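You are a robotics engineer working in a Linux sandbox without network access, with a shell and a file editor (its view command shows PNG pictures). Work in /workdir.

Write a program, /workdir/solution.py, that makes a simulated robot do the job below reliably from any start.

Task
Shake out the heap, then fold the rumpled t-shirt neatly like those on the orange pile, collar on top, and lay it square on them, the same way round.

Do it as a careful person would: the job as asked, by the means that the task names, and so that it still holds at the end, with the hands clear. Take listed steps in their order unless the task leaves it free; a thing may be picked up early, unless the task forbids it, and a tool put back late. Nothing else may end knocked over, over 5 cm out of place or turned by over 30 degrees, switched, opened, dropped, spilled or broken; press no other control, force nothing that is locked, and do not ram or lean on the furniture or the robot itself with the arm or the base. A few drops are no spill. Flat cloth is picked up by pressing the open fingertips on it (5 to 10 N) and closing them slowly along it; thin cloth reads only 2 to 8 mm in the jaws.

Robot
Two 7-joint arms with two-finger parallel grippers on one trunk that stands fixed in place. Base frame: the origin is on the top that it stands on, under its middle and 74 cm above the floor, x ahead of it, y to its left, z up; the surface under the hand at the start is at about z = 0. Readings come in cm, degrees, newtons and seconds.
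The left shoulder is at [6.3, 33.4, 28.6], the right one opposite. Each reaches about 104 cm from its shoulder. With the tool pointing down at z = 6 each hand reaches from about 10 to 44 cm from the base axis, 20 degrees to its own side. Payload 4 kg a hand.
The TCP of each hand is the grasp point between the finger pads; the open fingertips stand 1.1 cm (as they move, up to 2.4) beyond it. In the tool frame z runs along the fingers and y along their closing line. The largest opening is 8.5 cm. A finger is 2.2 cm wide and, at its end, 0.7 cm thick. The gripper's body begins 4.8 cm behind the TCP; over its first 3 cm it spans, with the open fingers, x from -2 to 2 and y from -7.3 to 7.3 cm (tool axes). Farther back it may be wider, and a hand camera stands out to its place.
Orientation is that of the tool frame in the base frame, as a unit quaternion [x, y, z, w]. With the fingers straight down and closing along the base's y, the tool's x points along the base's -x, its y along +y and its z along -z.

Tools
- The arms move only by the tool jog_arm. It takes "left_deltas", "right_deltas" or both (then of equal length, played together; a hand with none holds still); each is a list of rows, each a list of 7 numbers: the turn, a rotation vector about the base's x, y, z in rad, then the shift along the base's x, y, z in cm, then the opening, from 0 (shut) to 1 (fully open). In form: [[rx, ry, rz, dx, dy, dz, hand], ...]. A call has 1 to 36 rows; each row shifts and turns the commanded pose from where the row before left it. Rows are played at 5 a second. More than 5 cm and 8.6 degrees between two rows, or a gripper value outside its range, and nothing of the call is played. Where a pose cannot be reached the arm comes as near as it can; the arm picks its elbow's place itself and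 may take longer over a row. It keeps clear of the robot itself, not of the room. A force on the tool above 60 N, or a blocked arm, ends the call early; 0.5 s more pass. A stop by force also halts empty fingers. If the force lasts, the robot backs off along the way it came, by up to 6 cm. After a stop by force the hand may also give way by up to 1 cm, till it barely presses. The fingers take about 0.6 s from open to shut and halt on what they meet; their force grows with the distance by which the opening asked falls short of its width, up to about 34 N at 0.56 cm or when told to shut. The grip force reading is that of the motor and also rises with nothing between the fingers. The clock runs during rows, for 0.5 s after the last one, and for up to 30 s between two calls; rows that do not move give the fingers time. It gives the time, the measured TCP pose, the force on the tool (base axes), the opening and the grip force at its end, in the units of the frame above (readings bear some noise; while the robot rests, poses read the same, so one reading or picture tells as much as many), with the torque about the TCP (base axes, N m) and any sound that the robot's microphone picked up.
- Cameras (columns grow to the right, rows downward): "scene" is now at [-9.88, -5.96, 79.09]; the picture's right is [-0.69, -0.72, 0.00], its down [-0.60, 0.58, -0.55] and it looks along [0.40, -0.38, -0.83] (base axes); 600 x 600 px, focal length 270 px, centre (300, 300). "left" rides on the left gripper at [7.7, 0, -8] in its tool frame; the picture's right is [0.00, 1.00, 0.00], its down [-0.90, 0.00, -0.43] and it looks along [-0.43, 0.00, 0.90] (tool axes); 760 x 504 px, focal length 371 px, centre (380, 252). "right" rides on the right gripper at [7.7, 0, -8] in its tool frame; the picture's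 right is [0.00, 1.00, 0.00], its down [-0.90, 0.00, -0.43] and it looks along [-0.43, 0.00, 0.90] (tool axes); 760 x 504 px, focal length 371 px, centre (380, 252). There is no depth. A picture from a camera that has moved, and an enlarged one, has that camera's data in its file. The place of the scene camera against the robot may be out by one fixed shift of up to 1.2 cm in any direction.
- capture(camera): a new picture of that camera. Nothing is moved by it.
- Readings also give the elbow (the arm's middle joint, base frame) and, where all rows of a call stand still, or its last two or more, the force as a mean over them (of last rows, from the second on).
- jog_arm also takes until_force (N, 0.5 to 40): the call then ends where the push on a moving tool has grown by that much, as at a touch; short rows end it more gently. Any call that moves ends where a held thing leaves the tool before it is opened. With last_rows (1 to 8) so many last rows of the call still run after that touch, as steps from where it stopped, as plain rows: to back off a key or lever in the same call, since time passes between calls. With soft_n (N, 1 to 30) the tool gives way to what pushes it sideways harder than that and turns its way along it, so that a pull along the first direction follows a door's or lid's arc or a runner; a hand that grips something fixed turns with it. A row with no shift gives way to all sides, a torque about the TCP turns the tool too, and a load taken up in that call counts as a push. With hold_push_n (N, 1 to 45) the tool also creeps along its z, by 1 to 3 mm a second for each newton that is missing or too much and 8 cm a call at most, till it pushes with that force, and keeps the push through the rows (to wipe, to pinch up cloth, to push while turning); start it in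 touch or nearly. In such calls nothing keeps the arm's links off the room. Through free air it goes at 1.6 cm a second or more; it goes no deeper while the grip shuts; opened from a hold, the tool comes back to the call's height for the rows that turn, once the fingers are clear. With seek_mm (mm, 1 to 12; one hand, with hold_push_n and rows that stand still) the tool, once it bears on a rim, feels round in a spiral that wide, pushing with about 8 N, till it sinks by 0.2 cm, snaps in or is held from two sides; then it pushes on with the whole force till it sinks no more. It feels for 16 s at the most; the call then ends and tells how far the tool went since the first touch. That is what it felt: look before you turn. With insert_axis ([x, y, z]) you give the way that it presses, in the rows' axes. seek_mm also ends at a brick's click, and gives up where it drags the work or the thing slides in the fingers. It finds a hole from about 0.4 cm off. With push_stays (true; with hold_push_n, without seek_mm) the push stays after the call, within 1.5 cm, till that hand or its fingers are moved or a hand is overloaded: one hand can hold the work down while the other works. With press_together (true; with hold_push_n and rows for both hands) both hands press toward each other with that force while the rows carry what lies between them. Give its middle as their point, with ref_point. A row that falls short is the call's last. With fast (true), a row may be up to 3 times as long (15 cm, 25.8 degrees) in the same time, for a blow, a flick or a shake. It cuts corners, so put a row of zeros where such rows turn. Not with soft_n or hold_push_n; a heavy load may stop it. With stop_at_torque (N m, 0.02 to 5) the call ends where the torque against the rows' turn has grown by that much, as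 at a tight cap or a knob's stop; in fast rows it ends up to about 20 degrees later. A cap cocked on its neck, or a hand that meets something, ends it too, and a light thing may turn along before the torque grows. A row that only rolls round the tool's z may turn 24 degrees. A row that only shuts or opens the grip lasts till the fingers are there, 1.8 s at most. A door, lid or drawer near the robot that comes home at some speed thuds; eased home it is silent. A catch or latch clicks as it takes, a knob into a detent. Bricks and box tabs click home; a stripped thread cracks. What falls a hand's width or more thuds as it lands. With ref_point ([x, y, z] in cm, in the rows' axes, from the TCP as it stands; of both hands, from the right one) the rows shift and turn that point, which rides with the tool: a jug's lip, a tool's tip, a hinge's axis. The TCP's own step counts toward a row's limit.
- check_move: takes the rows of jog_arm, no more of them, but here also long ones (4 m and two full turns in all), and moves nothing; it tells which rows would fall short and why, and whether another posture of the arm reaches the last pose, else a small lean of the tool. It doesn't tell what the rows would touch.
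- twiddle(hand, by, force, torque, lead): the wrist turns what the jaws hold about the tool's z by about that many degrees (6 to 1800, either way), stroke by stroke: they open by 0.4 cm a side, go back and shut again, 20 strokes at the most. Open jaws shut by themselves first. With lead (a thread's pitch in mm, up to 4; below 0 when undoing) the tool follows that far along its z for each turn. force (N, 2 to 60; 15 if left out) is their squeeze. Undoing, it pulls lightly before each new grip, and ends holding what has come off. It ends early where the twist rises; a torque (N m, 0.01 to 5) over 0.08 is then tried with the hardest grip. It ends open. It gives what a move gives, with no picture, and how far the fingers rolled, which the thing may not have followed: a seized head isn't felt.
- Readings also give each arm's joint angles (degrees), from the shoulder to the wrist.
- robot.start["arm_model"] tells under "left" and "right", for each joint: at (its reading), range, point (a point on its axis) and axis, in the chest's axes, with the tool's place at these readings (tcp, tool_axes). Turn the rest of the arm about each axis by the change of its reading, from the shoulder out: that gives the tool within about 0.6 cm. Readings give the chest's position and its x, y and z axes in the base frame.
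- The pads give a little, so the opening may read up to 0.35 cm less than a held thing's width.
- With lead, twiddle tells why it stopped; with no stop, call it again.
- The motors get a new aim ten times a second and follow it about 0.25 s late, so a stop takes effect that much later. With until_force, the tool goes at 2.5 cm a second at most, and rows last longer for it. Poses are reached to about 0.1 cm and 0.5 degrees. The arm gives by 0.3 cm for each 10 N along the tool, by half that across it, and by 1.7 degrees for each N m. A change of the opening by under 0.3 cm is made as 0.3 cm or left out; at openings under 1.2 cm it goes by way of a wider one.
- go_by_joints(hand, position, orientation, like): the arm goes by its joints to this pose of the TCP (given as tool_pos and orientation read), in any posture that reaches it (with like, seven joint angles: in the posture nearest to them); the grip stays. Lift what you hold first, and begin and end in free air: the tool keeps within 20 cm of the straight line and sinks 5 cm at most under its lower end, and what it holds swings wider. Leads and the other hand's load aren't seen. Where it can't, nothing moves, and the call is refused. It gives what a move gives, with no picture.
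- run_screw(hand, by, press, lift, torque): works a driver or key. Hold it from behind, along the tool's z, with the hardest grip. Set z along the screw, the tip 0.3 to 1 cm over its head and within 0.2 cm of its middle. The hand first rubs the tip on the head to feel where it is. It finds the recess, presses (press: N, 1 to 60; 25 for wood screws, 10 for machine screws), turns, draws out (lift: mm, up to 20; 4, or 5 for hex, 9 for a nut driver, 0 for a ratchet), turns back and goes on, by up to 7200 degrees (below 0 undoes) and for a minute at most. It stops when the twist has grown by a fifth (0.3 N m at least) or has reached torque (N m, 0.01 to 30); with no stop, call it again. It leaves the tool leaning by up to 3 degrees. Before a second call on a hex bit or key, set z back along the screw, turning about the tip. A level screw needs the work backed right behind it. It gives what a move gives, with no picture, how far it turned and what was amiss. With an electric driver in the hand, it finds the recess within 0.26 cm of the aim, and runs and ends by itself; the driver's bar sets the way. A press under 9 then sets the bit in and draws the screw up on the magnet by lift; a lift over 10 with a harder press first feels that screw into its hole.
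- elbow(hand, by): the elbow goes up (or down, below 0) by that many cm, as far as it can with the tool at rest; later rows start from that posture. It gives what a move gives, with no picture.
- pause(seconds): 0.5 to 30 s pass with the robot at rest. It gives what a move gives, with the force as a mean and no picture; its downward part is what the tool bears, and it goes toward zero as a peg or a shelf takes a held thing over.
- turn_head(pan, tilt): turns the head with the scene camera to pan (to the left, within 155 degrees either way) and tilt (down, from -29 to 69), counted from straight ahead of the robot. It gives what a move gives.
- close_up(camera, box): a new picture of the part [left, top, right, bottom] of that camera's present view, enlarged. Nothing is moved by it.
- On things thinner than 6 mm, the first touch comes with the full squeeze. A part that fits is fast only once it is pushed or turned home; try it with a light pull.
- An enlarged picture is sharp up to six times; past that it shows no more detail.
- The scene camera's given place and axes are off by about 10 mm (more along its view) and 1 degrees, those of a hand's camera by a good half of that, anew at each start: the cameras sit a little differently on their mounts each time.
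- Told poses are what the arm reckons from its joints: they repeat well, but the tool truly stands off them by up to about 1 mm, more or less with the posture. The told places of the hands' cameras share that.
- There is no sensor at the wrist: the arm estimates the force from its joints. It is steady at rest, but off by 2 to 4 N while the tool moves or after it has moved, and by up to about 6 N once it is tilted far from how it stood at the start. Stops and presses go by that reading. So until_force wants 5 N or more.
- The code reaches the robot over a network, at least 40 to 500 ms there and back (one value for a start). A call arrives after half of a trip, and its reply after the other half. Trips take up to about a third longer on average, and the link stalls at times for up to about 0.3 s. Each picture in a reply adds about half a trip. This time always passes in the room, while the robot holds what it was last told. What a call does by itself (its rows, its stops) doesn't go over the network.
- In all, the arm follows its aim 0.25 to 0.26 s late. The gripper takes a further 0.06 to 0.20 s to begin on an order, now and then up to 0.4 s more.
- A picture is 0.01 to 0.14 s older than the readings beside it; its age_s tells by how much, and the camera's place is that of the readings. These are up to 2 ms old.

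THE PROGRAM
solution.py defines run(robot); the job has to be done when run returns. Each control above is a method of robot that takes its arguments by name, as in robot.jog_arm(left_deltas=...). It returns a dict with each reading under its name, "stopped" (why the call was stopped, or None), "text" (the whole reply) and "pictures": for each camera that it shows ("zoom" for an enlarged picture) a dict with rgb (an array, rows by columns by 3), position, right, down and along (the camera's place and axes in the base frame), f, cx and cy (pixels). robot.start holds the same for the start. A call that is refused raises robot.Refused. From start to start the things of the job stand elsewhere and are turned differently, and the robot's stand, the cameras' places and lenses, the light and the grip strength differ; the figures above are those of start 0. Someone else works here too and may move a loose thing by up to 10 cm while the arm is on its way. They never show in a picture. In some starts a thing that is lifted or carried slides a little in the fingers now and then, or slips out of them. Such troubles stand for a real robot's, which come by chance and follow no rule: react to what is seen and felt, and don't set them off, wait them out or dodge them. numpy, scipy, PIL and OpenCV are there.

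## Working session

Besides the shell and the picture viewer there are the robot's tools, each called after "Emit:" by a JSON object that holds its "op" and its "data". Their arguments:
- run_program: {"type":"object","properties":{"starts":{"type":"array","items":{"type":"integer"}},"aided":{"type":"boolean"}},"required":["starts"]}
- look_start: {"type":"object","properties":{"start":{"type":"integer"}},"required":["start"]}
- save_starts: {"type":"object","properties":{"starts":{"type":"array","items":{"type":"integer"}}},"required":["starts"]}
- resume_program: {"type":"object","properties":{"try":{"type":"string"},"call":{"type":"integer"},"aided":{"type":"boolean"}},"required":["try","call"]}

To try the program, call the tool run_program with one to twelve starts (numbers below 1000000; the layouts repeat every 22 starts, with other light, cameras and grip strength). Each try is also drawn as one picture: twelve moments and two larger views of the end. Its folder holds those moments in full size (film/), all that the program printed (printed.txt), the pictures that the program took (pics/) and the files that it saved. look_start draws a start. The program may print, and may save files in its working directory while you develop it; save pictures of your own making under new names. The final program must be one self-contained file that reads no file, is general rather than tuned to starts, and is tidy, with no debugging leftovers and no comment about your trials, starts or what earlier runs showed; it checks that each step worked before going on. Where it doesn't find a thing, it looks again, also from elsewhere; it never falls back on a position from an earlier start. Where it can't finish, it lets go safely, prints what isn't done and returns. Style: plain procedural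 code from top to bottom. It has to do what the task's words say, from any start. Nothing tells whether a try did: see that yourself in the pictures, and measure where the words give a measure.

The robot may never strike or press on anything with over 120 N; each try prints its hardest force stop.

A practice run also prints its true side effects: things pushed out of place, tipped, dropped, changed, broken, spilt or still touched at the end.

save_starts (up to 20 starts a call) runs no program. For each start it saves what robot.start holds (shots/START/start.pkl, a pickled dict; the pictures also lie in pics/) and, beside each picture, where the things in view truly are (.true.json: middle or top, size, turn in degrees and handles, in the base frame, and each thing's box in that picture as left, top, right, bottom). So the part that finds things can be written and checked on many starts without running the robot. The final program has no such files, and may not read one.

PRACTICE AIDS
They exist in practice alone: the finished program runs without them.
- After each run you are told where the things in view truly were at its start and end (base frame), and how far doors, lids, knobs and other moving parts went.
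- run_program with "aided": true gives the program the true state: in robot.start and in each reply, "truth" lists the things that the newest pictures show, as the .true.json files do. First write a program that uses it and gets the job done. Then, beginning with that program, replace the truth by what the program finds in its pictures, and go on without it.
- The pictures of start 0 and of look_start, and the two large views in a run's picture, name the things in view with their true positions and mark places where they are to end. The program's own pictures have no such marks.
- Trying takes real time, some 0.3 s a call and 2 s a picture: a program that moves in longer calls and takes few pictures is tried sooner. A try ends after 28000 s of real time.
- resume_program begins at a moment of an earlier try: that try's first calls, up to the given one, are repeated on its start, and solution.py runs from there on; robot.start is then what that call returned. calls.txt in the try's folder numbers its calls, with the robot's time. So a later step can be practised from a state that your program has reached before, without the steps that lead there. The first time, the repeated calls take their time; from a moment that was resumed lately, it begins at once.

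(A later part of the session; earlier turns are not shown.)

```bash
cd /workdir; cat src/70_grips.py src/75_shirt.py
```

```text
# ---------------------------------------------------------------- gripping and carrying cloth

INSET = 3.3  # cm from the cloth's edge to where the fingers meet in a pinch
CARRY = 6  # the number of points from a pinch to where the cloth hangs


def holds(hand):
    return known.pose[hand][6] == 0 and known.reading[hand + "_width"] > 0.1


def approach(paths, poses):
    """Bring the hands over the poses, with their elbows ready for the paths."""
    above = {}
    for hand, pose in poses.items():
        shifts = at(np.vstack([[0, 0], 4 * unit(np.arange(0, 360, 45))]), 8)
        options = changed(np.tile(pose, (len(shifts), 1)), shifts)
        beside = other_shape(hand, {**poses, **above}) if len(poses) == 2 else None
        above[hand] = options[np.argmin(strain(clearance(hand, options, beside)) + 0.3 * length(shifts[:, :2]))]
        if len(poses) == 1:
            make_way(hand, np.vstack([above[hand], paths[hand]]))
    travel(above)
    ready_elbows(paths)


def release(hands, onward=(0, 0)):
    """Open the fingers, brush the held bit of cloth on by that much, and take them up and out of it."""
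    options = []
    for part, rise in ((1, 0.3), (1, 3), (0.5, 0.3), (0.5, 3), (0, 0.3), (0, 3)) if hands else ():
        paths = {}
        for hand in hands:
            _, across, along = tool_turn(known.pose[hand]).as_matrix()[0].T
            pose = changed(known.pose[hand], abs(across[2]) * PINCH_OPENING / 2 * UP, PINCH_OPENING)
            brushed = changed(pose, part * at(onward, 0))
            paths[hand] = [pose, pose, brushed, changed(brushed, 7 * normed(rise * UP - along))]
        options.append((min(path_clearance(paths), 0.5), paths))
    if options:
        play(max(options, key=lambda option: option[0])[1], 3.5)


def pinch(paths, outward, opening=PINCH_OPENING):
    """Press the open fingertips on the cloth at the start of the paths and close them slowly along it.

    The inner finger stays where it is, while the outer one sweeps the cloth in to it. If a hand comes up empty,
    all let go again.
    """
    poses = {h: opened(paths[h][0], outward, opening)[0] for h in paths}
    approach(paths, poses)
    play({h: [changed(poses[h], z * UP) for z in (3.5, 0.6)] for h in paths})
    parts = np.r_[0, 0, 0, 0, np.linspace(0, 1, 8), 1, 1]
    play({h: [changed(known.pose[h], k * at(paths[h][0, :2] - poses[h][:2], 0), (1 - k) * opening) for k in parts]
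          for h in paths}, hold_push_n=8)
    log('PINCH',[known.reading[h+'_width'] for h in paths])
    if not all(holds(hand) for hand in paths):
        snap('missed',25)
        release(paths)
        raise Failed("the fingers shut on nothing")


def follow(paths, step=4.8, **options):
    """Play the paths of hands that hold cloth."""
    done = play({h: changed(path, opening=0) for h, path in paths.items()}, step, **options)
    if not all(holds(hand) for hand in paths):
        raise Failed("the shirt slipped from the fingers")
    if not done and known.reading["stopped"]:
        raise Failed("a hand was held up with the shirt in it")


def settle(hands):
    follow({h: [known.pose[h]] * 4 for h in hands})


def shake(hands, times=1):
    """Shake the hanging shirt with quick strokes down and up."""
    follow({h: [changed(known.pose[h], -drop * UP) for drop in (11, 11, 0, 0) * times] for h in hands}, 14, fast=True)


def stretch(most):
    """Draw the hands apart, step by step, until the cloth between them is taut. Gives the span that it has then."""
    least_pull = 2.0
    while True:
        apart = fingertips("left") - fingertips("right")
        pull = np.subtract(known.reading["right_force"], known.reading["left_force"]) @ normed(apart) / 2
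        log('  stretch',round(length(apart),1),round(pull,1))
        if pull > least_pull + 2.5:
            return length(apart) - 3
        least_pull = np.clip(pull, 0, least_pull)
        wider = {h: [changed(known.pose[h], 1.3 * sign * normed(apart))] * 2 for h, sign in SIGNS.items()}
        wider = {h: path[:1] for h, path in wider.items() if path_clearance({h: path}) > 0}
        if length(apart) > most - 1.3 or not wider:
            return length(apart)
        follow(wider)
        if length(fingertips("left") - fingertips("right")) < length(apart) + 0.5:
            return length(apart)


def plan_carry(starts, ends, outward=None, slack=15, turn=None):
    """(cost, paths) to lift cloth at the starts, carry it to the first of the ends, and go on through the others."""
    here, there = np.array(list(starts.values())), np.array([ends[h][0] for h in starts])
    if turn is None:
        before, after = (wrap(angle(p["left"] - p["right"]) - 90) for p in (starts, {h: ends[h][0] for h in ends}))
        turn = after - before
    spin = Rotation.from_rotvec(np.radians(turn) * UP)
    parts, rises = np.array([0, 0, 0, 0.3, 0.65, 1]), np.array([0, 0.15, 0.55, 0.9, 1, 1])
    offsets = here - here.mean(0), spin.inv().apply(there - there.mean(0))
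    points = np.array([here.mean(0) + k * (there - here).mean(0)
                       + Rotation.from_rotvec(np.radians(k[0] * turn) * UP).apply((1 - k) * offsets[0] + k * offsets[1])
                       for k in np.c_[parts, parts, rises]])
    points = {h: np.vstack([points[:, i], ends[h][1:]]) for i, h in enumerate(starts)}
    return plan_strokes(points, outward, slack, np.r_[parts, np.ones(len(next(iter(ends.values()))) - 1)] * turn)


def carry(paths, step=4.8):
    """Lift the cloth along the first part of the paths. Gives the rest of them."""
    follow({h: path[1:CARRY] for h, path in paths.items()}, step)
    rest = {h: path[CARRY - 1:] for h, path in paths.items()}
    ready_elbows(rest)
    return rest


# ---------------------------------------------------------------- the shirt's shape
# In the shirt's own frame the hem lies along x and the collar toward y.

HALF_OUTLINE = np.array([[17.7, 0], [17.6, 29.6], [21, 27.6], [27, 36.3], [17.3, 43.8], [6, 47.2], [0, 45.8]])
OUTLINE = np.vstack([HALF_OUTLINE, HALF_OUTLINE[-2::-1] * [-1, 1]])
SIDE_CORNERS = HALF_OUTLINE[[0, 3]]  # the hem's corner and the sleeve's tip
SIDE_GRIPS = SIDE_CORNERS + [[-INSET, 2], [-INSET, 0]]
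HALF_WIDTH, FOLDED_LENGTH = 10.5, 24.0


def area(mask):
    return mask.sum() * PIXEL ** 2


def signed_distance(mask):
    """How far (cm) each pixel lies outside the mask; below 0 inside."""
    return PIXEL * (distance_transform_edt(~mask) - distance_transform_edt(mask))


SHAPE = signed_distance(cv2.fillPoly(np.zeros((320, 320), np.uint8),
                                     [np.round((OUTLINE + [40, 16]) / PIXEL).astype(np.int32)], 1) > 0)


def off_shirt(points):
    """How far points of the shirt's frame lie outside its outline."""
    return map_coordinates(SHAPE, np.moveaxis((points + [40, 16]) / PIXEL, -1, 0)[::-1], order=1, mode="nearest")


def read(view, image, xy):
    """The values of an image of the plan view's size at the points."""
    return map_coordinates(image.astype(float), np.moveaxis((xy - view.xy[0, 0]) / PIXEL, -1, 0)[::-1], order=1, mode="nearest")


def shirt_view(view):
    """The plan view with the pile taken out of it, and with the shirt's patch and the seen part of its rim."""
    eye = view.pic["position"]
    on_top = eye[:2] + (view.xy - eye[:2]) * (eye[2] - known.pile_top) / (eye[2] - view.z)
    view.seen &= np.minimum(pile_distance(view.xy), pile_distance(on_top)) > 1.2
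    cloth = view.cloth & view.seen & (np.minimum(*wall_distances(view.xy)) > -8)
    view.shirt = [*blobs(cv2.morphologyEx(cloth.astype(np.uint8), cv2.MORPH_CLOSE, disc(0.8)), 60), cloth & False][0]
    view.bare = view.seen & ~view.shirt
    view.rim = view.xy[view.shirt & (signed_distance(view.bare) < 1.5 * PIXEL)]
    return view


def beyond_fold(points, fold):
    """How far points lie beyond a fold, which is [heading, distance from the shirt's middle]."""
    return (points - [0, 25]) @ unit(fold[0]) - fold[1]


def folded_over(points, fold):
    return points - 2 * np.maximum(beyond_fold(points, fold), 0)[..., None] * unit(fold[0])


def off_layers(points, fold):
    """How far points lie outside each of the two layers of the folded shirt."""
    beyond = beyond_fold(points, fold)
    return np.maximum([off_shirt(points), off_shirt(points - 2 * beyond[..., None] * unit(fold[0]))], beyond)


def radii(points, middle):
    """How far the points reach from the middle in each of 72 directions."""
    out = np.zeros(72)
    np.maximum.at(out, np.round(angle(points - middle) / 5).astype(int) % 72, length(points - middle))
    return out


def fit_sheet(view):
    """(misfit in cm, frame, fold) of the once folded shirt that matches the patch best."""
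    grid, edge = square((0, 25), 80, 1.0).reshape(-1, 2), between(np.vstack([OUTLINE, OUTLINE[:1]]), 6)
    middle = view.xy[view.shirt].mean(0)
    turned = np.array([np.roll(radii(view.xy[view.shirt], middle), -k) for k in range(72)])
    guesses = []
    for fold in [(heading, distance) for heading in range(0, 360, 10) for distance in range(0, 22, 3)]:
        body = grid[off_layers(grid, fold).min(0) < 0]
        errors = abs(turned - radii(body, body.mean(0))).mean(1)
        frame = np.array([*middle, 5.0 * errors.argmin()])
        guesses.append((errors.min(), *placed(-body.mean(0, keepdims=True), frame)[0], frame[2], *fold))
    to_bare, to_cloth, rim = signed_distance(view.bare), signed_distance(view.shirt), view.rim[::4]

    def misfit(x):
        model = placed(folded_over(edge, x[3:]), x[:3])
        uncovered = np.clip(read(view, to_cloth, model), 0, np.maximum(2 - 4 * read(view, to_bare, model), 0))
        return np.r_[off_layers(within(rim, x[:3]), x[3:]).min(0) / len(rim) ** 0.5, uncovered / len(edge) ** 0.5]

    best = min((least_squares(misfit, guess[1:], loss="soft_l1", f_scale=0.1, x_scale=[1, 1, 2, 3, 1], max_nfev=20)
                for guess in sorted(guesses)[:14]), key=lambda fit: length(fit.fun))
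    return length(best.fun), best.x[:3], best.x[3:]


def outermost(view, guess, way, radius):
    """The point of the shirt's rim near the guess that lies farthest that way; the guess itself where the rim is hidden."""
    near = view.rim[length(view.rim - guess) < radius]
    return near[np.argmax(near @ way)] if view.seen[length(view.xy - guess) < 2.5].all() and len(near) else guess


def free_sides(view):
    """(grips, outward heading) for each side of the spread shirt whose hem corner and sleeve lie free."""
    misfit, frame, fold = fit_sheet(view)
    log('sheet',round(misfit,2),fold,'area',area(view.shirt))
    dbg(view,'sheet',view.shirt,lines=[placed(folded_over(between(np.vstack([OUTLINE,OUTLINE[:1]]),10),fold),frame)])
    for side in (1, -1) if misfit < 1.4 else ():
        beyond = beyond_fold(SIDE_CORNERS * [side, 1], fold)
        layer = int(beyond.sum() > 0)
        corners, grips = (folded_over(points * [side, 1], fold) for points in (SIDE_CORNERS, SIDE_GRIPS))
        free = (abs(beyond) < 5) | ((off_layers(grips, fold)[1 - layer] > 1.5) & ((beyond > 0) == layer))
        hem, sleeve = placed(corners, frame)
        along = normed(sleeve - hem)
        outward = unit(angle(along) + 90 * side * (2 * layer - 1))
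        hem = outermost(view, outermost(view, hem, 0.6 * outward - along, 5) + 2 * along, outward, 1.2)
        edges = np.array([hem, outermost(view, sleeve, outward + 0.3 * along, 5)])
        if free.all() and pile_distance(edges).min() > 1.5 and view.shirt[length(view.xy - edges[1] + outward) < 2].any():
            yield edges - INSET * outward, angle(outward)


def facing_side(hem, sleeve):
    """1 if the print faces to the right of the line from the hem's corner to the sleeve that the shirt hangs by, else -1."""
    along = normed(SIDE_GRIPS[1] - SIDE_GRIPS[0])
    chest = within(square((0, 33), 28), np.array([*SIDE_GRIPS[0], angle(along)]))
    points = hem + chest[..., :1] * normed(sleeve - hem) - chest[..., 1:] * UP
    view = view_of(scene_picture(points[::110, ::110].reshape(-1, 3)), points)
    closed = solid(cv2.morphologyEx(view.cloth.astype(np.uint8), cv2.MORPH_CLOSE, disc(0.8)) > 0)
    log('front: cloth',area(closed),'seen',area(view.seen),'print',area(printed(view,closed))); keep('front',view.rgb); _pickle.dump((view,hem,sleeve,DEV.shirt),open(f'front_{DEV.n:03d}.pkl','wb'))
    if area(closed) < 250:
        raise Failed("the shirt does not hang open")
    camera_on_right = unit(angle(sleeve - hem) - 90) @ (known.scene["position"] - hem)[:2] > 0
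    return 1 if camera_on_right == (area(printed(view, closed)) > 4) else -1


def side_frame(view, frame, side):
    """The frame that has the shirt's straight edge on that side as its y axis; the given one lies near its middle."""
    frame = np.array([*placed([[side * HALF_WIDTH, 0]], frame)[0], frame[2]])
    for band in (6, 3):
        rim = within(view.rim, frame)
        rim = rim[(abs(rim[:, 0]) < band) & (abs(rim[:, 1] - 22.5) < 19)][::3]
        if len(rim) < 20 or np.ptp(rim[:, 1]) < 22:
            raise Failed("the folded edge was not seen")
        slope, offset = theilslopes(rim[:, 0], rim[:, 1], method="joint")[:2]
        frame = np.array([*placed([[offset, 0]], frame)[0], frame[2] - np.degrees(np.arctan(slope))])
    return frame


def measure_strip(view):
    """The measures of the shirt as it lies face up with both sides folded under; None if it does not lie so."""
    box, size, fill = box_of(view, view.shirt)
    white = view.xy[printed(view, view.shirt)]
    if not (40 < size[0] < 54 and 16 < size[1] < 31 and fill > 0.7 and len(white) * PIXEL ** 2 > 10):
        return None
    heading = box[2] - 90 * np.sign(within(white.mean(0), box)[0])
    frame = np.array([*placed([[0, -35]], [*white.mean(0), heading])[0], heading])
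    edges = {side: side_frame(view, frame, side) for side in (1, -1)}
    ends = np.array([placed([[0, 5], [0, 40]], edge) for edge in edges.values()])
    frame = np.array([*ends[:, 0].mean(0), angle(ends[:, 1].mean(0) - ends[:, 0].mean(0)) - 90])
    frame[:2] = placed([[0, np.percentile(within(view.xy[view.shirt], frame)[:, 1], 99) - 46.2]], frame)[0]
    return SimpleNamespace(frame=frame, edges=edges, widths=length(ends[0] - ends[1]),
                           hem=np.percentile(within(view.xy[view.shirt], frame)[:, 1], 1) - 0.4,
                           halves={side: -side * within(white.mean(0), edge)[0] for side, edge in edges.items()},
                           stray={side: (side * within(view.rim, edge)[:, 0]).max() for side, edge in edges.items()})
```

```bash
cd /workdir; cat src/80_opening.py src/85_folding.py
```

```text
# ---------------------------------------------------------------- shaking the shirt out

def find_shirt():
    """A plan view of the shirt from the scene camera, starting where it was last put."""
    size = 84
    for _ in range(4):
        view = shirt_view(watch(known.shirt, size, 0.5))
        expected, known.shirt = known.shirt, view.xy[view.shirt].mean(0) if view.shirt.any() else known.shirt
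        if view.shirt.any() and size == 84 and length(known.shirt - expected) < 14:
            dbg(view,'shirt',view.shirt); log('shirt area',area(view.shirt))
            return view
        size = 84 if view.shirt.any() else 170
    raise Failed("the shirt was not seen")


def take_heap(heap):
    """Take the top of the heap in the hand that reaches it best, deeper each time that the fingers shut on nothing."""
    hand = min(HANDS, key=lambda h: reach_cost(h, at([heap, heap], [5, 40])).sum() + 0.02 * length(heap - known.shoulder[h][:2]))
    path = plan_strokes({hand: at([heap] * 3, [0, 20, 40])}, 0, 90)[1][hand]
    pose = changed(path[0], opening=4.5)
    approach({hand: changed(path, 5 * UP)}, {hand: changed(pose, 9 * UP)})
    for z in (6.5, 3):
        play({hand: [changed(pose, z * UP), changed(pose, z * UP, 0)]})
        if holds(hand):
            return hand
    pinch({hand: path}, pose[3] + 90)
    return hand


def take_corner(hand, view, corner):
    """Pinch a corner of the shirt."""
    points = view.xy[view.shirt]
    outward = normed(corner - points[length(points - corner) < 5].mean(0))
    pinch(plan_strokes({hand: at([corner - INSET * outward] * 3, [0, 15, 30])}, angle(outward), 30)[1], angle(outward))


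def take_far_corner(view):
    """Pinch one of the corners that stand out most. Gives the hand."""
    middle, rim = view.xy[view.shirt].mean(0), view.rim
    corners = rim[np.unique(np.argmax(rim @ unit(np.arange(0, 360, 15)).T, 0))]
    grips = at(corners - INSET * normed(corners - middle), 0)
    sharpness = [area(view.shirt & (length(view.xy - corner) < 8)) for corner in corners]
    costs = [reach_cost(h, grips) + 0.15 * np.array(sharpness) - 0.3 * length(corners - middle) for h in HANDS]
    hand, corner = np.unravel_index(np.argmin(costs + np.random.default_rng().normal(0, 1, len(corners))), (2, len(corners)))
    take_corner(HANDS[hand], view, corners[corner])
    return HANDS[hand]


def trail(hand, high, low, tail):
    """Lift the shirt high and shake it, then draw it down and along so that its lowest tip lies on the table."""
    run, now, other = high - low, fingertips(hand), OTHER[hand]
    own = np.array([[0, 0, high], [run / 2, 0, (high + low) / 2], [run, 0, low]])

    def reach(frames):
        points = {hand: placed(own, frames), other: placed([[run - tail, 0, 0]] * 3, frames)}
        return (pair_cost(*(points[h][:, 2:] for h in HANDS)) + reach_cost(hand, points[hand]).max(1)
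                + 0.02 * length(frames[:, :2] - now[:2]))

    frame = best_frames([[-3, -5], [run + 4, -8], [run + 4, 8], [-3, 5]], reach)[0][1]
    own, known.shirt = placed(own, frame), placed([[run / 2, 0]], frame)[0]
    log('trail frame',frame)
    points = np.vstack([between([now, at(now + 0.3 * (own[0] - now), max(now[2], 0.6 * high)), own[0]], 2), own[1:]])
    path = plan_strokes({hand: np.vstack([now, points])}, slack=120)[1][hand]
    make_way(hand, path)
    follow({hand: path[1:2]})
    ready_elbows({hand: path[2:]})
    follow({hand: path[2:5]})
    shake([hand])
    follow({hand: path[5:]})
    return placed([[run - tail, 0]], frame)[0]


def take_tip(hand, expected):
    """Pinch the tip of the tail that trails from the other hand."""
    holder = fingertips(OTHER[hand])[:2]
    for _ in range(3):
        view = shirt_view(look_down(expected, 70, 0.5, [hand], 38))
        if view.shirt.any():
            points = view.xy[view.shirt]
            expected = points[np.argmax(points @ normed(expected - holder))]
            dbg(view,'tip',view.shirt,[expected,holder]); log('tip',expected)
            take_corner(hand, view, expected)
            return
    raise Failed("the shirt's tip was not seen")


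def pair_reach(points, frames):
    """The cost of the hands running through their points in each of the frames."""
    return pair_cost(*(placed(points[h], frames) for h in HANDS))


def spread_points(side, span, drop=35):
    """For each hand, the points that lay down a sheet which hangs from them; it comes to lie toward side * y."""
    return {h: np.array([[sign * span / 2, side * y, z] for y, z in
                         ((drop + 2.5, drop + 4), (drop + 2, drop - 1), (drop / 2 + 2, drop / 2 + 2.5), (1.5, 6), (0, 1))])
            for h, sign in SIGNS.items()}


@remembered
def spread_places():
    """(cost, frame, side) of the places for spreading the shirt, the best first."""
    places = []
    for side in (1, -1):
        def reach(frames):
            rim = placed([[x, side * y, 0] for x, y in ((-30, 0), (-15, 32), (0, 32), (15, 32), (30, 0))], frames)
            return pair_reach(spread_points(side, 53), frames) + 0.3 * np.minimum(*(reach_cost(h, rim) for h in HANDS)).sum(1)

        lying = np.array([[-28, -1], [28, -1], [18, 35], [-18, 35]]) * [1, side]
        places += [(cost, frame, side) for cost, frame in best_frames(lying, reach, 2)]
    return sorted(places, key=lambda place: place[0])


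def spread():
    """Stretch the shirt between the two hands, shake it out and lay it down."""
    starts, plans = {h: fingertips(h) for h in HANDS}, []
    for rough, frame, side in spread_places():
        ends = {h: placed(np.vstack([spread_points(side, 36)[h][:1], spread_points(side, 53)[h]]), frame) for h in HANDS}
        plans.append((*plan_carry(starts, ends, slack=90), frame, side))
        log('spread',rough,frame,side,plans[-1][0])
        if plans[-1][0] < 60:
            break
    _, paths, frame, side = min(plans, key=lambda plan: plan[0])
    known.shirt = placed([[0, 15 * side]], frame)[0]
    paths = carry(paths)
    wider = at(unit(frame[2]), 0) * (stretch(58) - 53) / 2
    paths = {h: changed(paths[h][1:], sign * wider) for h, sign in SIGNS.items()}
    follow({h: [path[0]] * 2 for h, path in paths.items()})
    shake(HANDS, 2)
    snap('hang')
    follow({h: path[1:] for h, path in paths.items()}, 4.0)
    release(HANDS)


def shake_out(hand):
    """With the shirt in one hand: find its lowest corner for the other hand, and spread it between them."""
    take_tip(OTHER[hand], trail(hand, 60, 26, 31))
    spread()


def open_heap(heap):
    """Pick up the heap and change over to one of its corners. Gives the hand that holds it then."""
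    hand = take_heap(heap)
    take_tip(OTHER[hand], trail(hand, 42, 8, 28))
    release([hand])
    return OTHER[hand]


# ---------------------------------------------------------------- folding
# Pairs of points are the hem's first and the collar's second; hem_hand is the hand that holds the hem.

SIDE_SPAN = length(SIDE_GRIPS[1] - SIDE_GRIPS[0])
CREASE_GRIPS = np.array([[HALF_WIDTH - INSET, 2.5, 0], [HALF_WIDTH - INSET, 43, 0]])


def by_hand(pair, first_hand):
    return dict(zip((first_hand, OTHER[first_hand]), pair))


def first_fold_points(side, hem_hand, span=SIDE_SPAN):
    """The points that lay the shirt face down as it hangs by one side, and fold that side over; it lies toward side * x."""
    crease = np.array([[-13.3, 41.8], [-9.3, 17.8], [0.3, 9.3]] + [[HALF_WIDTH, 1.5]] * 4)
    flap = np.array([[0, 1], [0, 1], [0.45, 0.89], [0.87, 0.5], [0, 0.8], [-0.7, 0.55], [-1, 0]])
    wider = span - SIDE_SPAN - np.linspace(0, 1.5, len(flap))
    pair = []
    for (x, y), part in zip(SIDE_GRIPS, (-0.5, 0.5)):
        across, up = (crease + (x - HALF_WIDTH) * flap).T
        pair.append(np.c_[side * across, y + part * wider, up])
    return by_hand(pair, hem_hand)


def second_fold_points(side, hem_hand, span=40.5, wider=0.0):
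    """The points that fold the far side under as the shirt hangs by a crease, and lay it face up with that toward side * x."""
    way = np.array([[7, 42], [7, 36], [-2.9, 26], [-14, 15], [-9.5, 17], [-0.5, 9.5], [7.6, 2]])
    across, up = (way + wider * np.array([[0, 1]] * 5 + [[0.5, 0.5], [1, 0]])).T
    return by_hand([np.c_[side * across, np.full(len(up), y), up] for y in (2.0, 3.0 + span)], hem_hand)


def stacking_points(left_side, half_span=8.9):
    """For each hand: where it takes the strip (in the strip's frame), and its points over the pile."""
    if STACK == 1:
        along, way = 24.6, ((15, 25.5), (13, 22.8), (0.4, 12.6), (-7, 5.2), (-10.2, 2.2))
    else:
        along, way, half_span = 43.2, ((11, 48), (11, 44), (-1.5, 31), (-15.5, 18), (-11, 20), (-1.5, 11.5), (8.9, 2.6)), half_span - 1
    xs = left_side * half_span * np.array([1, -1])
    return (by_hand([np.array([[x, along, 0]]) for x in xs], "left"),
            by_hand([placed([[y, -x, known.pile_top + z] for y, z in way], known.pile) for x in xs], "left"))


def stacking_side():
    """The side of the strip (along its x) that the left hand takes to lay it on the pile."""
    return min((1, -1), key=lambda side: pair_cost(*stacking_points(side)[1].values()))


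def plan_stacking(frame, width=2 * HALF_WIDTH):
    """(cost, paths, outward) to take the strip that lies in the frame to the pile."""
    grips, ends = stacking_points(stacking_side(), width / 2 - 1.6)
    outward = frame[2] + (-90 if STACK == 1 else 90)
    return (*plan_carry({h: placed(p, frame)[0] for h, p in grips.items()}, ends, outward, 0), outward)


def second_fold_reach(side, hem_hand, frames):
    return pair_reach({h: p[[0, 3, -1]] for h, p in second_fold_points(side, hem_hand).items()}, frames)


@remembered
def strip_frames():
    """Frames for the strip, and for each the cost of its lying there and being taken to the pile."""
    def fold_reach(frames):
        return np.minimum(*(second_fold_reach(1, h, frames) + second_fold_reach(-1, h, frames) for h in HANDS)) / 2

    grips = stacking_points(stacking_side())[0]
    places = best_frames([[-12, 0], [12, 0], [12, 47], [-12, 47]],
                         lambda frames: fold_reach(frames) + pair_reach(grips, frames), 18, 4, 9)
    frames = np.array([frame for _, frame in places])
    return frames, np.array([cost + 0.5 * plan_stacking(frame)[0] for cost, frame in places]) - fold_reach(frames)


def strip_places(side, hem_hand):
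    """(cost, frame) of the best places for the second fold."""
    frames, costs = strip_frames()
    costs = costs + second_fold_reach(side, hem_hand, frames)
    return [(costs[k], frames[k]) for k in np.argsort(costs)[:3]]


def first_fold_places(side, hem_hand):
    """(cost, frame) of the best places for the first fold."""
    points = {h: p[[0, 1, 3, -1]] for h, p in first_fold_points(side, hem_hand).items()}

    def reach(frames):
        return pair_reach(points, frames) + np.minimum(*(
            pair_reach(by_hand(CREASE_GRIPS[:, None] * [side, 1, 1], h), frames) + strip_places(-side, h)[0][0] for h in HANDS))

    return best_frames(np.array([[15, 0], [23, 36], [15, 46], [-12, 46], [-19, 38], [-15, 0]]) * [side, 1], reach, 3)


def showing_points(hem_hand, near):
    """Points from which the shirt hangs by one side, with its face or its back toward the scene camera."""
    points = by_hand(np.c_[[0, 0], SIDE_GRIPS[:, 1] - 19, SIDE_GRIPS[:, 0] + 31][:, None], hem_hand)

    def reach(frames):
        sight = frames[:, :2] - known.scene["position"][:2]
        return (pair_reach(points, frames) + 20 * (1 - abs((normed(sight) * unit(frames[:, 2])).sum(1)))
                + 0.1 * abs(length(sight) - 50) + 0.03 * length(frames[:, :2] - near))

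    frame = best_frames([[-4, -20], [4, -20], [4, 26], [-4, 26]], reach)[0][1]
    return {h: placed(p, frame) for h, p in points.items()}


def cheapest(plans, good_enough):
    """The plan that costs least (its first item), trying no more once one is good enough."""
    best = (np.inf,)
    for plan in plans:
        best = min(best, plan, key=lambda option: option[0])
        if best[0] < good_enough:
            break
    return best


def take_side(view):
    """Hang the spread shirt by the hem's corner and the sleeve of one side. Gives the hem's hand, or None if no side lies free."""
    options = [(pair_reach(by_hand(at(grips, 0)[:, None], h), np.zeros(3)), by_hand(at(grips, 0), h), outward, h)
               for grips, outward in free_sides(view) for h in HANDS]
    plan = cheapest(((*plan_carry(starts, showing_points(h, starts[h][:2]), outward, 30), outward, h)
                     for rough, starts, outward, h in sorted(options, key=lambda option: option[0]) if rough < 90), 60)
    log('take side',[round(o[0]) for o in options],plan[0])
    if plan[0] > 130 or path_clearance({h: opened(path[[0, 0]], plan[2]) for h, path in plan[1].items()}) < 0.3:
        return None
    _, paths, outward, hem_hand = plan
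    pinch(paths, outward)
    carry(paths)
    return hem_hand


def fold_first_side(hem_hand):
    """Lay the hanging shirt face down and fold the held side over. Gives the shirt's frame and the folded side."""
    span = min(stretch(42) - 1, SIDE_SPAN + 1.5)
    if span < 31:
        raise Failed("the hands do not hold one side of the shirt")
    eased = (span - length(fingertips("left") - fingertips("right"))) / 2 * normed(fingertips("left") - fingertips("right"))
    follow({h: [changed(known.pose[h], sign * eased)] for h, sign in SIGNS.items()})
    shake(HANDS, 1)
    settle(HANDS)
    starts = {h: fingertips(h) for h in HANDS}
    side = facing_side(starts[hem_hand], starts[OTHER[hem_hand]])
    points = first_fold_points(side, hem_hand, span)
    cost, paths, frame = cheapest(((*plan_carry(starts, {h: placed(p, frame) for h, p in points.items()}, slack=30), frame)
                                   for _, frame in first_fold_places(side, hem_hand)), 40)
    log('first fold',side,hem_hand,round(cost),frame,'span',span)
    known.shirt = placed([[0, 23]], frame)[0]
    paths = carry(paths)
    follow({h: [path[0]] * 3 + list(path[1:4]) for h, path in paths.items()}, 3.5)
    follow({h: path[4:] for h, path in paths.items()}, 2.5)
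    release(HANDS, -3.5 * side * unit(frame[2]))
    return frame, side


def fold_second_side(view, edge, side, face, wider=0.0):
    """Lift the shirt by its crease on that side, fold the far side under and lay it face up; face is -1 if it lies face down."""
    points = within(view.xy[view.shirt], edge)
    along = points[abs(side * points[:, 0] + INSET) < 1.2, 1]
    grips = placed([[-side * INSET, along.min() + 2.5, 0], [-side * INSET, along.max() - 3.8, 0]], edge)
    span, outward, side = length(grips[1] - grips[0]), edge[2] + 90 - 90 * side, side * face
    if not 35 < span < 45:
        raise Failed("the crease is not as long as the shirt")
    options = [(rough + pair_reach(by_hand(grips[:, None], h), np.zeros(3)), frame, h)
               for h in HANDS for rough, frame in strip_places(side, h)]
    plans = ((*plan_carry(by_hand(grips, hem_hand), {h: placed(p, frame) for h, p in
                                                     second_fold_points(side, hem_hand, span, wider).items()}, outward), frame)
             for _, frame, hem_hand in sorted(options, key=lambda option: option[0])[:4])
    cost, paths, frame = cheapest(plans, 50)
    log('second fold',side,[round(o[0]) for o in options],round(cost),frame,'span',span,'wider',wider)
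    pinch(paths, outward)
    known.shirt = placed([[0, 23]], frame)[0]
    paths = carry(paths, 4.0)
    settle(HANDS)
    snap('drapehang')
    follow({h: path[1:] for h, path in paths.items()}, 2.5)
    release(HANDS, 3.5 * side * unit(frame[2]))


def flaws(strip):
    """For each side of the strip, how far (cm) its edge is from where it should be, or something sticks out."""
    return {side: max(abs(strip.halves[side] - HALF_WIDTH) / 1.4, strip.stray[side] / 1.3) for side in (1, -1)}


def is_neat(strip):
    return max(flaws(strip).values()) < 1 and 19.5 < strip.widths.min() and strip.widths.max() < 23.2 and abs(strip.hem) < 2.5


def refold(view, strip):
    """Fold the strip's worse side anew."""
    side = min((1, -1), key=flaws(strip).get)
    fold_second_side(view, strip.edges[side], side, 1, np.clip(strip.halves[side] - HALF_WIDTH, -3, 3))


def stack(strip):
    """Lift the strip with both hands and lay it on the pile, halved."""
    measure_pile(look_down(known.pile, 48, known.pile_top), known.shirt)
    cost, paths, outward = plan_stacking(strip.frame, strip.widths.mean())
    log('stack',STACK,round(cost))
    pinch(paths, outward)
    paths = carry(paths, 3.5)
    settle(HANDS)
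    snap('over',26)
    follow({h: path[1:] for h, path in paths.items()}, 2.5)
    known.shirt = known.pile[:2]
    snap('down',22)
    release(HANDS, (-1.5 if STACK == 1 else 3.5) * unit(known.pile[2]))
```

```bash
cd /workdir; cat dev/e5.py dev/devtools.py dev/mk.sh dev/sum.py dev/m.py; cat dev/old_85_folding.py
```

```text
STACK=1
def work():
    refolds, shaken = 0, False
    for step in range(14):
        if _time.time()-DEV.t0>WALL: log('! out of wall time'); return
        try:
            holding = [h for h in HANDS if holds(h)]
            release([h for h in HANDS if not known.pose[h][6] and h not in holding[:1]])
            if holding:
                shake_out(holding[0]); shaken=True
                continue
            view = find_shirt(); save_state()
            strip = measure_strip(view) if shaken else None
            if strip:
                log('! strip',strip.widths,strip.halves,strip.stray,'hem',strip.hem,is_neat(strip)); dbg(view,'strip',view.shirt,lines=[placed([[-10.5,0],[10.5,0],[10.5,47],[-10.5,47]],strip.frame)])
                if is_neat(strip) or refolds>0 or _time.time()-DEV.t0>WALL-500:
                    v=shirt_view(look_down(known.shirt,64,0.8)); dbg(v,'stripclose',v.shirt,lines=[placed([[-10.5,0],[10.5,0],[10.5,47],[-10.5,47]],strip.frame)])
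                    stack(strip)
                    v=look_down(known.pile[:2],44,known.pile_top+1.5); dbg(v,'endclose',lines=[placed(np.array([[1,1],[1,-1],[-1,-1],[-1,1]])*known.pile_size/2,known.pile)])
                    v=watch(known.pile[:2],50,known.pile_top+1.5); dbg(v,'end'); log('! done')
                    return
                refolds+=1; refold(view,strip)
            elif not shaken or area(view.shirt)<600:
                shake_out(open_heap(known.shirt)); shaken=True
            else:
                hem_hand=take_side(view)
                if hem_hand is None:
                    shake_out(take_far_corner(view)); continue
                frame,side=fold_first_side(hem_hand); refolds=0
                view=find_shirt(); save_state(); edge=side_frame(view,frame,side); log('! edge',within(edge[:2],frame),wrap(edge[2]-frame[2]))
                dbg(view,'z',view.shirt,lines=[placed([[0,0],[0,46]],edge),placed(OUTLINE,frame)])
                fold_second_side(view,edge,side,-1)
        except Failed as why:
            log('FAILED',why,[f.name for f in _tb.extract_tb(_sys.exc_info()[2])][1:])
import sys as _sys
WALL=3500
@guarded
def run(robot):
    global STACK
    begin(Logged(robot)); STACK=VARIANT[start_no()%22]
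    shots=survey(); log('room',known.room,'mount',known.mount)
    map_reach()
    known.shirt=find_pile_and_heap([p for _,p in shots]); log('pile',known.pile,known.pile_size,known.pile_top,'heap',known.shirt)
    work()
VARIANT={i:2 if i in(5,6,13,20) else 1 for i in range(22)}
# practice-only wrapper: logs calls and the true state
import time as _time, pickle as _pickle, os as _os, traceback as _tb
np.set_printoptions(precision=1,suppress=True,linewidth=220)
DEV=SimpleNamespace(f=open('log.txt','a'),t0=_time.time(),n=0,shirt=None,truth=None,k=0)
def log(*a): print(*a,file=DEV.f,flush=True)
def _note(r):
    if r.get('truth'):
        DEV.truth=r['truth']
        for t in r['truth']:
            if 'club' in t['name']: DEV.shirt=t
def own(i): return np.array(DEV.shirt['own_corners'][i])
def save_state():
    d={k:v for k,v in vars(known).items() if k not in('robot',)}
    _pickle.dump(d,open(f'state_{DEV.n}.pkl','wb')); log('## state saved at call',DEV.n)
def load_state(robot,path):
    vars(known).update(_pickle.load(open(path,'rb'))); known.robot=robot; DEV.n=int(path.split('_')[-1][:-4])
def keep(name,img):
    DEV.k+=1; cv2.imwrite(f'dbg_{DEV.n:03d}_{name}.png',np.ascontiguousarray(img[...,::-1]) if img.ndim==3 else img)
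class Logged:
    def __init__(s,r): s.r=r; s.start=r.start; s.Refused=r.Refused; _note(r.start)
    def __getattr__(s,name):
        def f(**k):
            t=_time.time(); r=getattr(s.r,name)(**k); _note(r); DEV.n+=1
            if 'left_tool_pos' in r:
                with open('calls.pkl','ab') as fh: _pickle.dump((name,k,{a:b for a,b in r.items() if a not in('pictures','truth')}),fh)
            if 'left_tool_pos' in r:
                extra=[l[:230] for l in r['text'].split('\n') if not l.startswith(('left_','right_','chest','head','time','left joints','right joints','stop'))]
                rows=len(k.get('left_deltas',k.get('right_deltas',[])))
                o=' '.join(f"{h[0].upper()}{np.array(r[h+'_tool_pos'])} y{known.pose[h][3]:.0f} l{known.pose[h][4]:.0f},{known.pose[h][5]:.0f} w{r[h+'_width']} F{np.array(r[h+'_force'])}" for h in HANDS if h+'_deltas' in k or not rows)
                log(f"[{DEV.n} {name}{rows} t={r['time']} wall={_time.time()-t:.0f}/{_time.time()-DEV.t0:.0f}]",o,r['stopped'] or '',extra or '')
                for h in HANDS:
                    e=length(arm_shape(h,known.pose[h])[0][0][-4]-r[h+'_elbow'])
                    if e>10 and h+'_deltas' in k: log('      ELBOW',h,'off by',round(e),r[h+'_joint angles'])
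                if DEV.shirt and DEV.shirt!=getattr(DEV,'last',None): DEV.last=t=DEV.shirt; log('      own',t['own_corners'],'neck',t['neck'],'open',t['lies_open'],'top',t['top_z'])
            else: log(f'[{DEV.n} {name} {k if name!="check_move" else r["text"]}]')
            return r
        return f
def dbg(view,name,blob=None,pts=(),lines=()):
    im=view.rgb.copy(); im[~view.seen]//=2; labels=[]
    px=lambda p: tuple(np.round((np.asarray(p)[:2]-view.xy[0,0])/PIXEL).astype(int).tolist())
    if blob is not None: cv2.drawContours(im,cv2.findContours(blob.astype(np.uint8),cv2.RETR_EXTERNAL,cv2.CHAIN_APPROX_NONE)[0],-1,(255,255,0),1)
    for l in lines: cv2.polylines(im,[np.array([px(p) for p in l])],True,(0,255,0),1)
    for p in pts: cv2.circle(im,px(p),2,(0,255,0),-1)
    if DEV.shirt:
        for i,c in enumerate(DEV.shirt['own_corners']+[DEV.shirt['neck']]): cv2.circle(im,px(c),2,(0,0,255),-1); labels.append(('0123N'[i],px(c)))
    im=np.ascontiguousarray(np.rot90(im[::-1],1)); n=len(im)
    for t,(u,v) in labels: cv2.putText(im,t,(n-1-v,n-1-u),0,0.4,(0,255,255),1)
    keep(name,im)
    _pickle.dump((dict(view.pic),view.xy[len(view.xy)//2,len(view.xy)//2],len(view.xy)*PIXEL,view.z,DEV.shirt,{k:getattr(known,k,None) for k in('room','pile','pile_size','pile_top','pose','shoulder')}),open(f'view_{DEV.n:03d}_{name}.pkl','wb'))
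def snap(name,r=38):
    m=np.mean([fingertips(h) for h in HANDS if not known.pose[h][6]],0); m[2]=max(m[2]-18,m[2]/2)
    keep(name,take_picture('scene',m+r*np.array([known.scene['right'],-known.scene['right']]))['rgb'])
def start_no(): return int(_os.getcwd().split('start')[-1].split('_')[0])
def guarded(f):
    def g(robot):
        try: f(robot)
        except Exception: log(_tb.format_exc()); print(_tb.format_exc()[-300:])
    return g
#!/bin/bash
# practice build: sources + logging + an experiment
cd /workdir; cat $(ls src/*.py | grep -v 99_) dev/devtools.py $1 > solution.py; python3 -m py_compile solution.py && echo built; date
import sys,re,glob
run=sys.argv[1]
def r1(l): return re.sub(r'(\.\d)\d+',r'\1',re.sub(' +',' ',l.replace('np.float64','').replace('(','').replace(')','').replace("'",'')))
for d in ([f'/workdir/runs/{run}_start{s}' for s in sys.argv[2:]] or sorted(glob.glob(f'/workdir/runs/{run}_start*'))):
    out=[]; n=0; last=''
    for l in open(d+'/log.txt'):
        l=l.rstrip(); m=re.match(r'\[(\d+) (\w+)',l)
        if m:
            n=m.group(1)
            if 'left the tool' in l: out.append(f'{n}:SLIP')
            elif re.search(r'stopped|out of reach|blocked',l) and m.group(2)!='elbow': out.append(f'{n}:'+re.search(r'(stopped|out of reach|blocked).{0,30}',l).group(0))
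            w=re.search(r'wall=\d+/(\d+)',l); wall=w.group(1) if w else wall
        elif l.startswith('PINCH'): out.append('P'+l[6:].replace(' ','').replace('0.','.'))
        elif l.startswith('  File'): out.append(l.split()[-1])
        elif l.startswith('  stretch'):
            if out[-1].startswith('st'): out.pop()
            out.append('st'+'/'.join(l.split()[1:]))
        elif l.startswith('sheet'): out.append(f'{n}:sheet '+l.split()[1])
        elif l.startswith('take side'): out.append('take '+r1(l.split()[-1]))
        elif l.startswith('first fold'): out.append(f'{n}:Z '+' '.join(l.split()[2:5]))
        elif l.startswith('second fold'): out.append(f'{n}:D '+r1(l.split(']',1)[1].split()[0]))
        elif l.startswith('FAILED'):
            t=f'F {l[7:30]}@'+r1(l.split('[')[-1].split(',')[-3 if l.count(',')>2 else 0])
            if t!=last: out.append(f'{n}:'+t)
            last=t; continue
        elif l.startswith(('stack','!')): out.append(f'{n}:'+r1(l))
    print(d.split('start')[-1],f'({wall}s)',' '.join(out))
# m.py RUN cols width pattern[,pattern] [starts]: montage of debug pictures
import sys,glob,re; sys.path.insert(0,'/workdir/dev'); from mont import mont
run,cols,w,pat=sys.argv[1:5]; fs=[]
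for d in ([f'/workdir/runs/{run}_start{s}' for s in sys.argv[5:]] or sorted(glob.glob(f'/workdir/runs/{run}_start*'))):
    fs+=[f for f in sorted(glob.glob(d+'/dbg_*.png')) if f.split('_')[-1][:-4] in pat.split(',')]
mont(fs,'/workdir/view/m.png',int(cols),int(w),[f.split('start')[-1].replace('/dbg_',' ')[:-4] for f in fs]); print(len(fs))
# ---------------------------------------------------------------- folding
# The shirt is folded face down. Its second side to be folded lies toward side * x.

def arc(start, crease, heights=(0.55, 0.75, 0.55), land=1.2):
    """Points over which a held point goes to its mirror image beyond the nearest point of the crease."""
    start, crease = np.asarray(start, float), np.asarray(crease, float)
    rise = length(start - crease) * np.array(heights) + 2
    return at(crease + np.outer([0.65, 0, -0.65, -1], start - crease), np.r_[rise, land])


def first_fold_points(side):
    """For the hem's corner and the sleeve: the points that lay the shirt down and fold that side over."""
    grips = SIDE_GRIPS * [-side, 1]
    toward = unit(angle(grips[1] - grips[0]) - 90 * side)
    drop = (OUTLINE @ toward).max() - grips[0] @ toward
    points = []
    for grip, heights in zip(grips, ((9, 6), (23, 16))):
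        crease = np.array([-side * SIDE_FOLD, grip[1]])
        points.append(np.vstack([lay_down_points(grip, toward, drop)[:2], at([crease] * 2, heights), arc(grip, crease)[1:]]))
    points = np.array(points)
    return np.insert(points, 2, points[:, 1:3].mean(1), 1)


def second_fold_points(side, crease=SIDE_FOLD):
    return np.array([np.vstack([at(grip, 0), arc(grip, [side * crease, grip[1]], land=1.6)])
                     for grip in SIDE_GRIPS * [side, 1]])


def half_fold_points(xs=(0.0,)):
    return np.array([np.vstack([[x, INSET, 0], arc([x, INSET], [x, HALF_FOLD], land=2.2)]) for x in xs])


def plan_single(points, outward, slack=15, turns=(0.0,)):
    """(cost, paths, outward) for pinching at the first of the points with the hand that does it better."""
    options = []
    for hand in HANDS:
        cost, paths = min((plan_strokes({hand: points}, outward, slack, turn) for turn in turns), key=lambda plan: plan[0])
        options.append((cost + resting_pose(OTHER[hand], paths[hand])[0], paths, outward))
    return min(options, key=lambda option: option[0])


def plan_pair(points, frame, outward, slack=15):
    """(cost, paths, outward) for pinching at the start of two lists of points, with the hands the better way round."""
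    points = [placed(p, frame) for p in points]
    orders = sorted([points, points[::-1]], key=lambda pair: pair_cost(*pair))
    way = frame[2] + outward
    plans = [plan_strokes(dict(zip(HANDS, pair)), way, slack) for pair in orders
             if pair_cost(*pair) < pair_cost(*orders[0]) + 12]
    return (*min(plans, key=lambda plan: plan[0]), way)


def folding_place(side, hem_hand):
    """(cost, frame) of the best place to fold the shirt when that hand lays its hem down."""
    first, second, half = first_fold_points(side), second_fold_points(side), half_fold_points()[0]
    first = first if hem_hand == "left" else first[::-1]
    lying = np.array([[17.7, 0], [17.7, 28], [21, 27.6], [27, 36.3], [17.3, 43.8], [6, 47.2], [-10.5, 46], [-10.5, 0]]) * [side, 1]

    def reach(frames):
        a, b = (placed(p[::2], frames) for p in second)
        return (pair_cost(*(placed(p[[0, 2, 4, -1]], frames) for p in first)) + np.minimum(pair_cost(a, b), pair_cost(b, a))
                + np.minimum(*(reach_cost(h, placed(half[::2], frames)).max(1) for h in HANDS)))

    options = []
    for rough, frame in best_frames(lying, reach, 4, 1.5):
        costs = [plan_strokes({h: placed(p[::-1], frame) for h, p in zip(HANDS, first)}, frame[2])[0],
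                 plan_pair(second, frame, 90 - 90 * side)[0], plan_single(placed(half, frame), frame[2] - 90)[0]]
        log('   place',side,hem_hand,round(rough,1),frame,np.array(costs))
        options.append((rough + sum(costs), frame))
    return min(options, key=lambda option: option[0])
```

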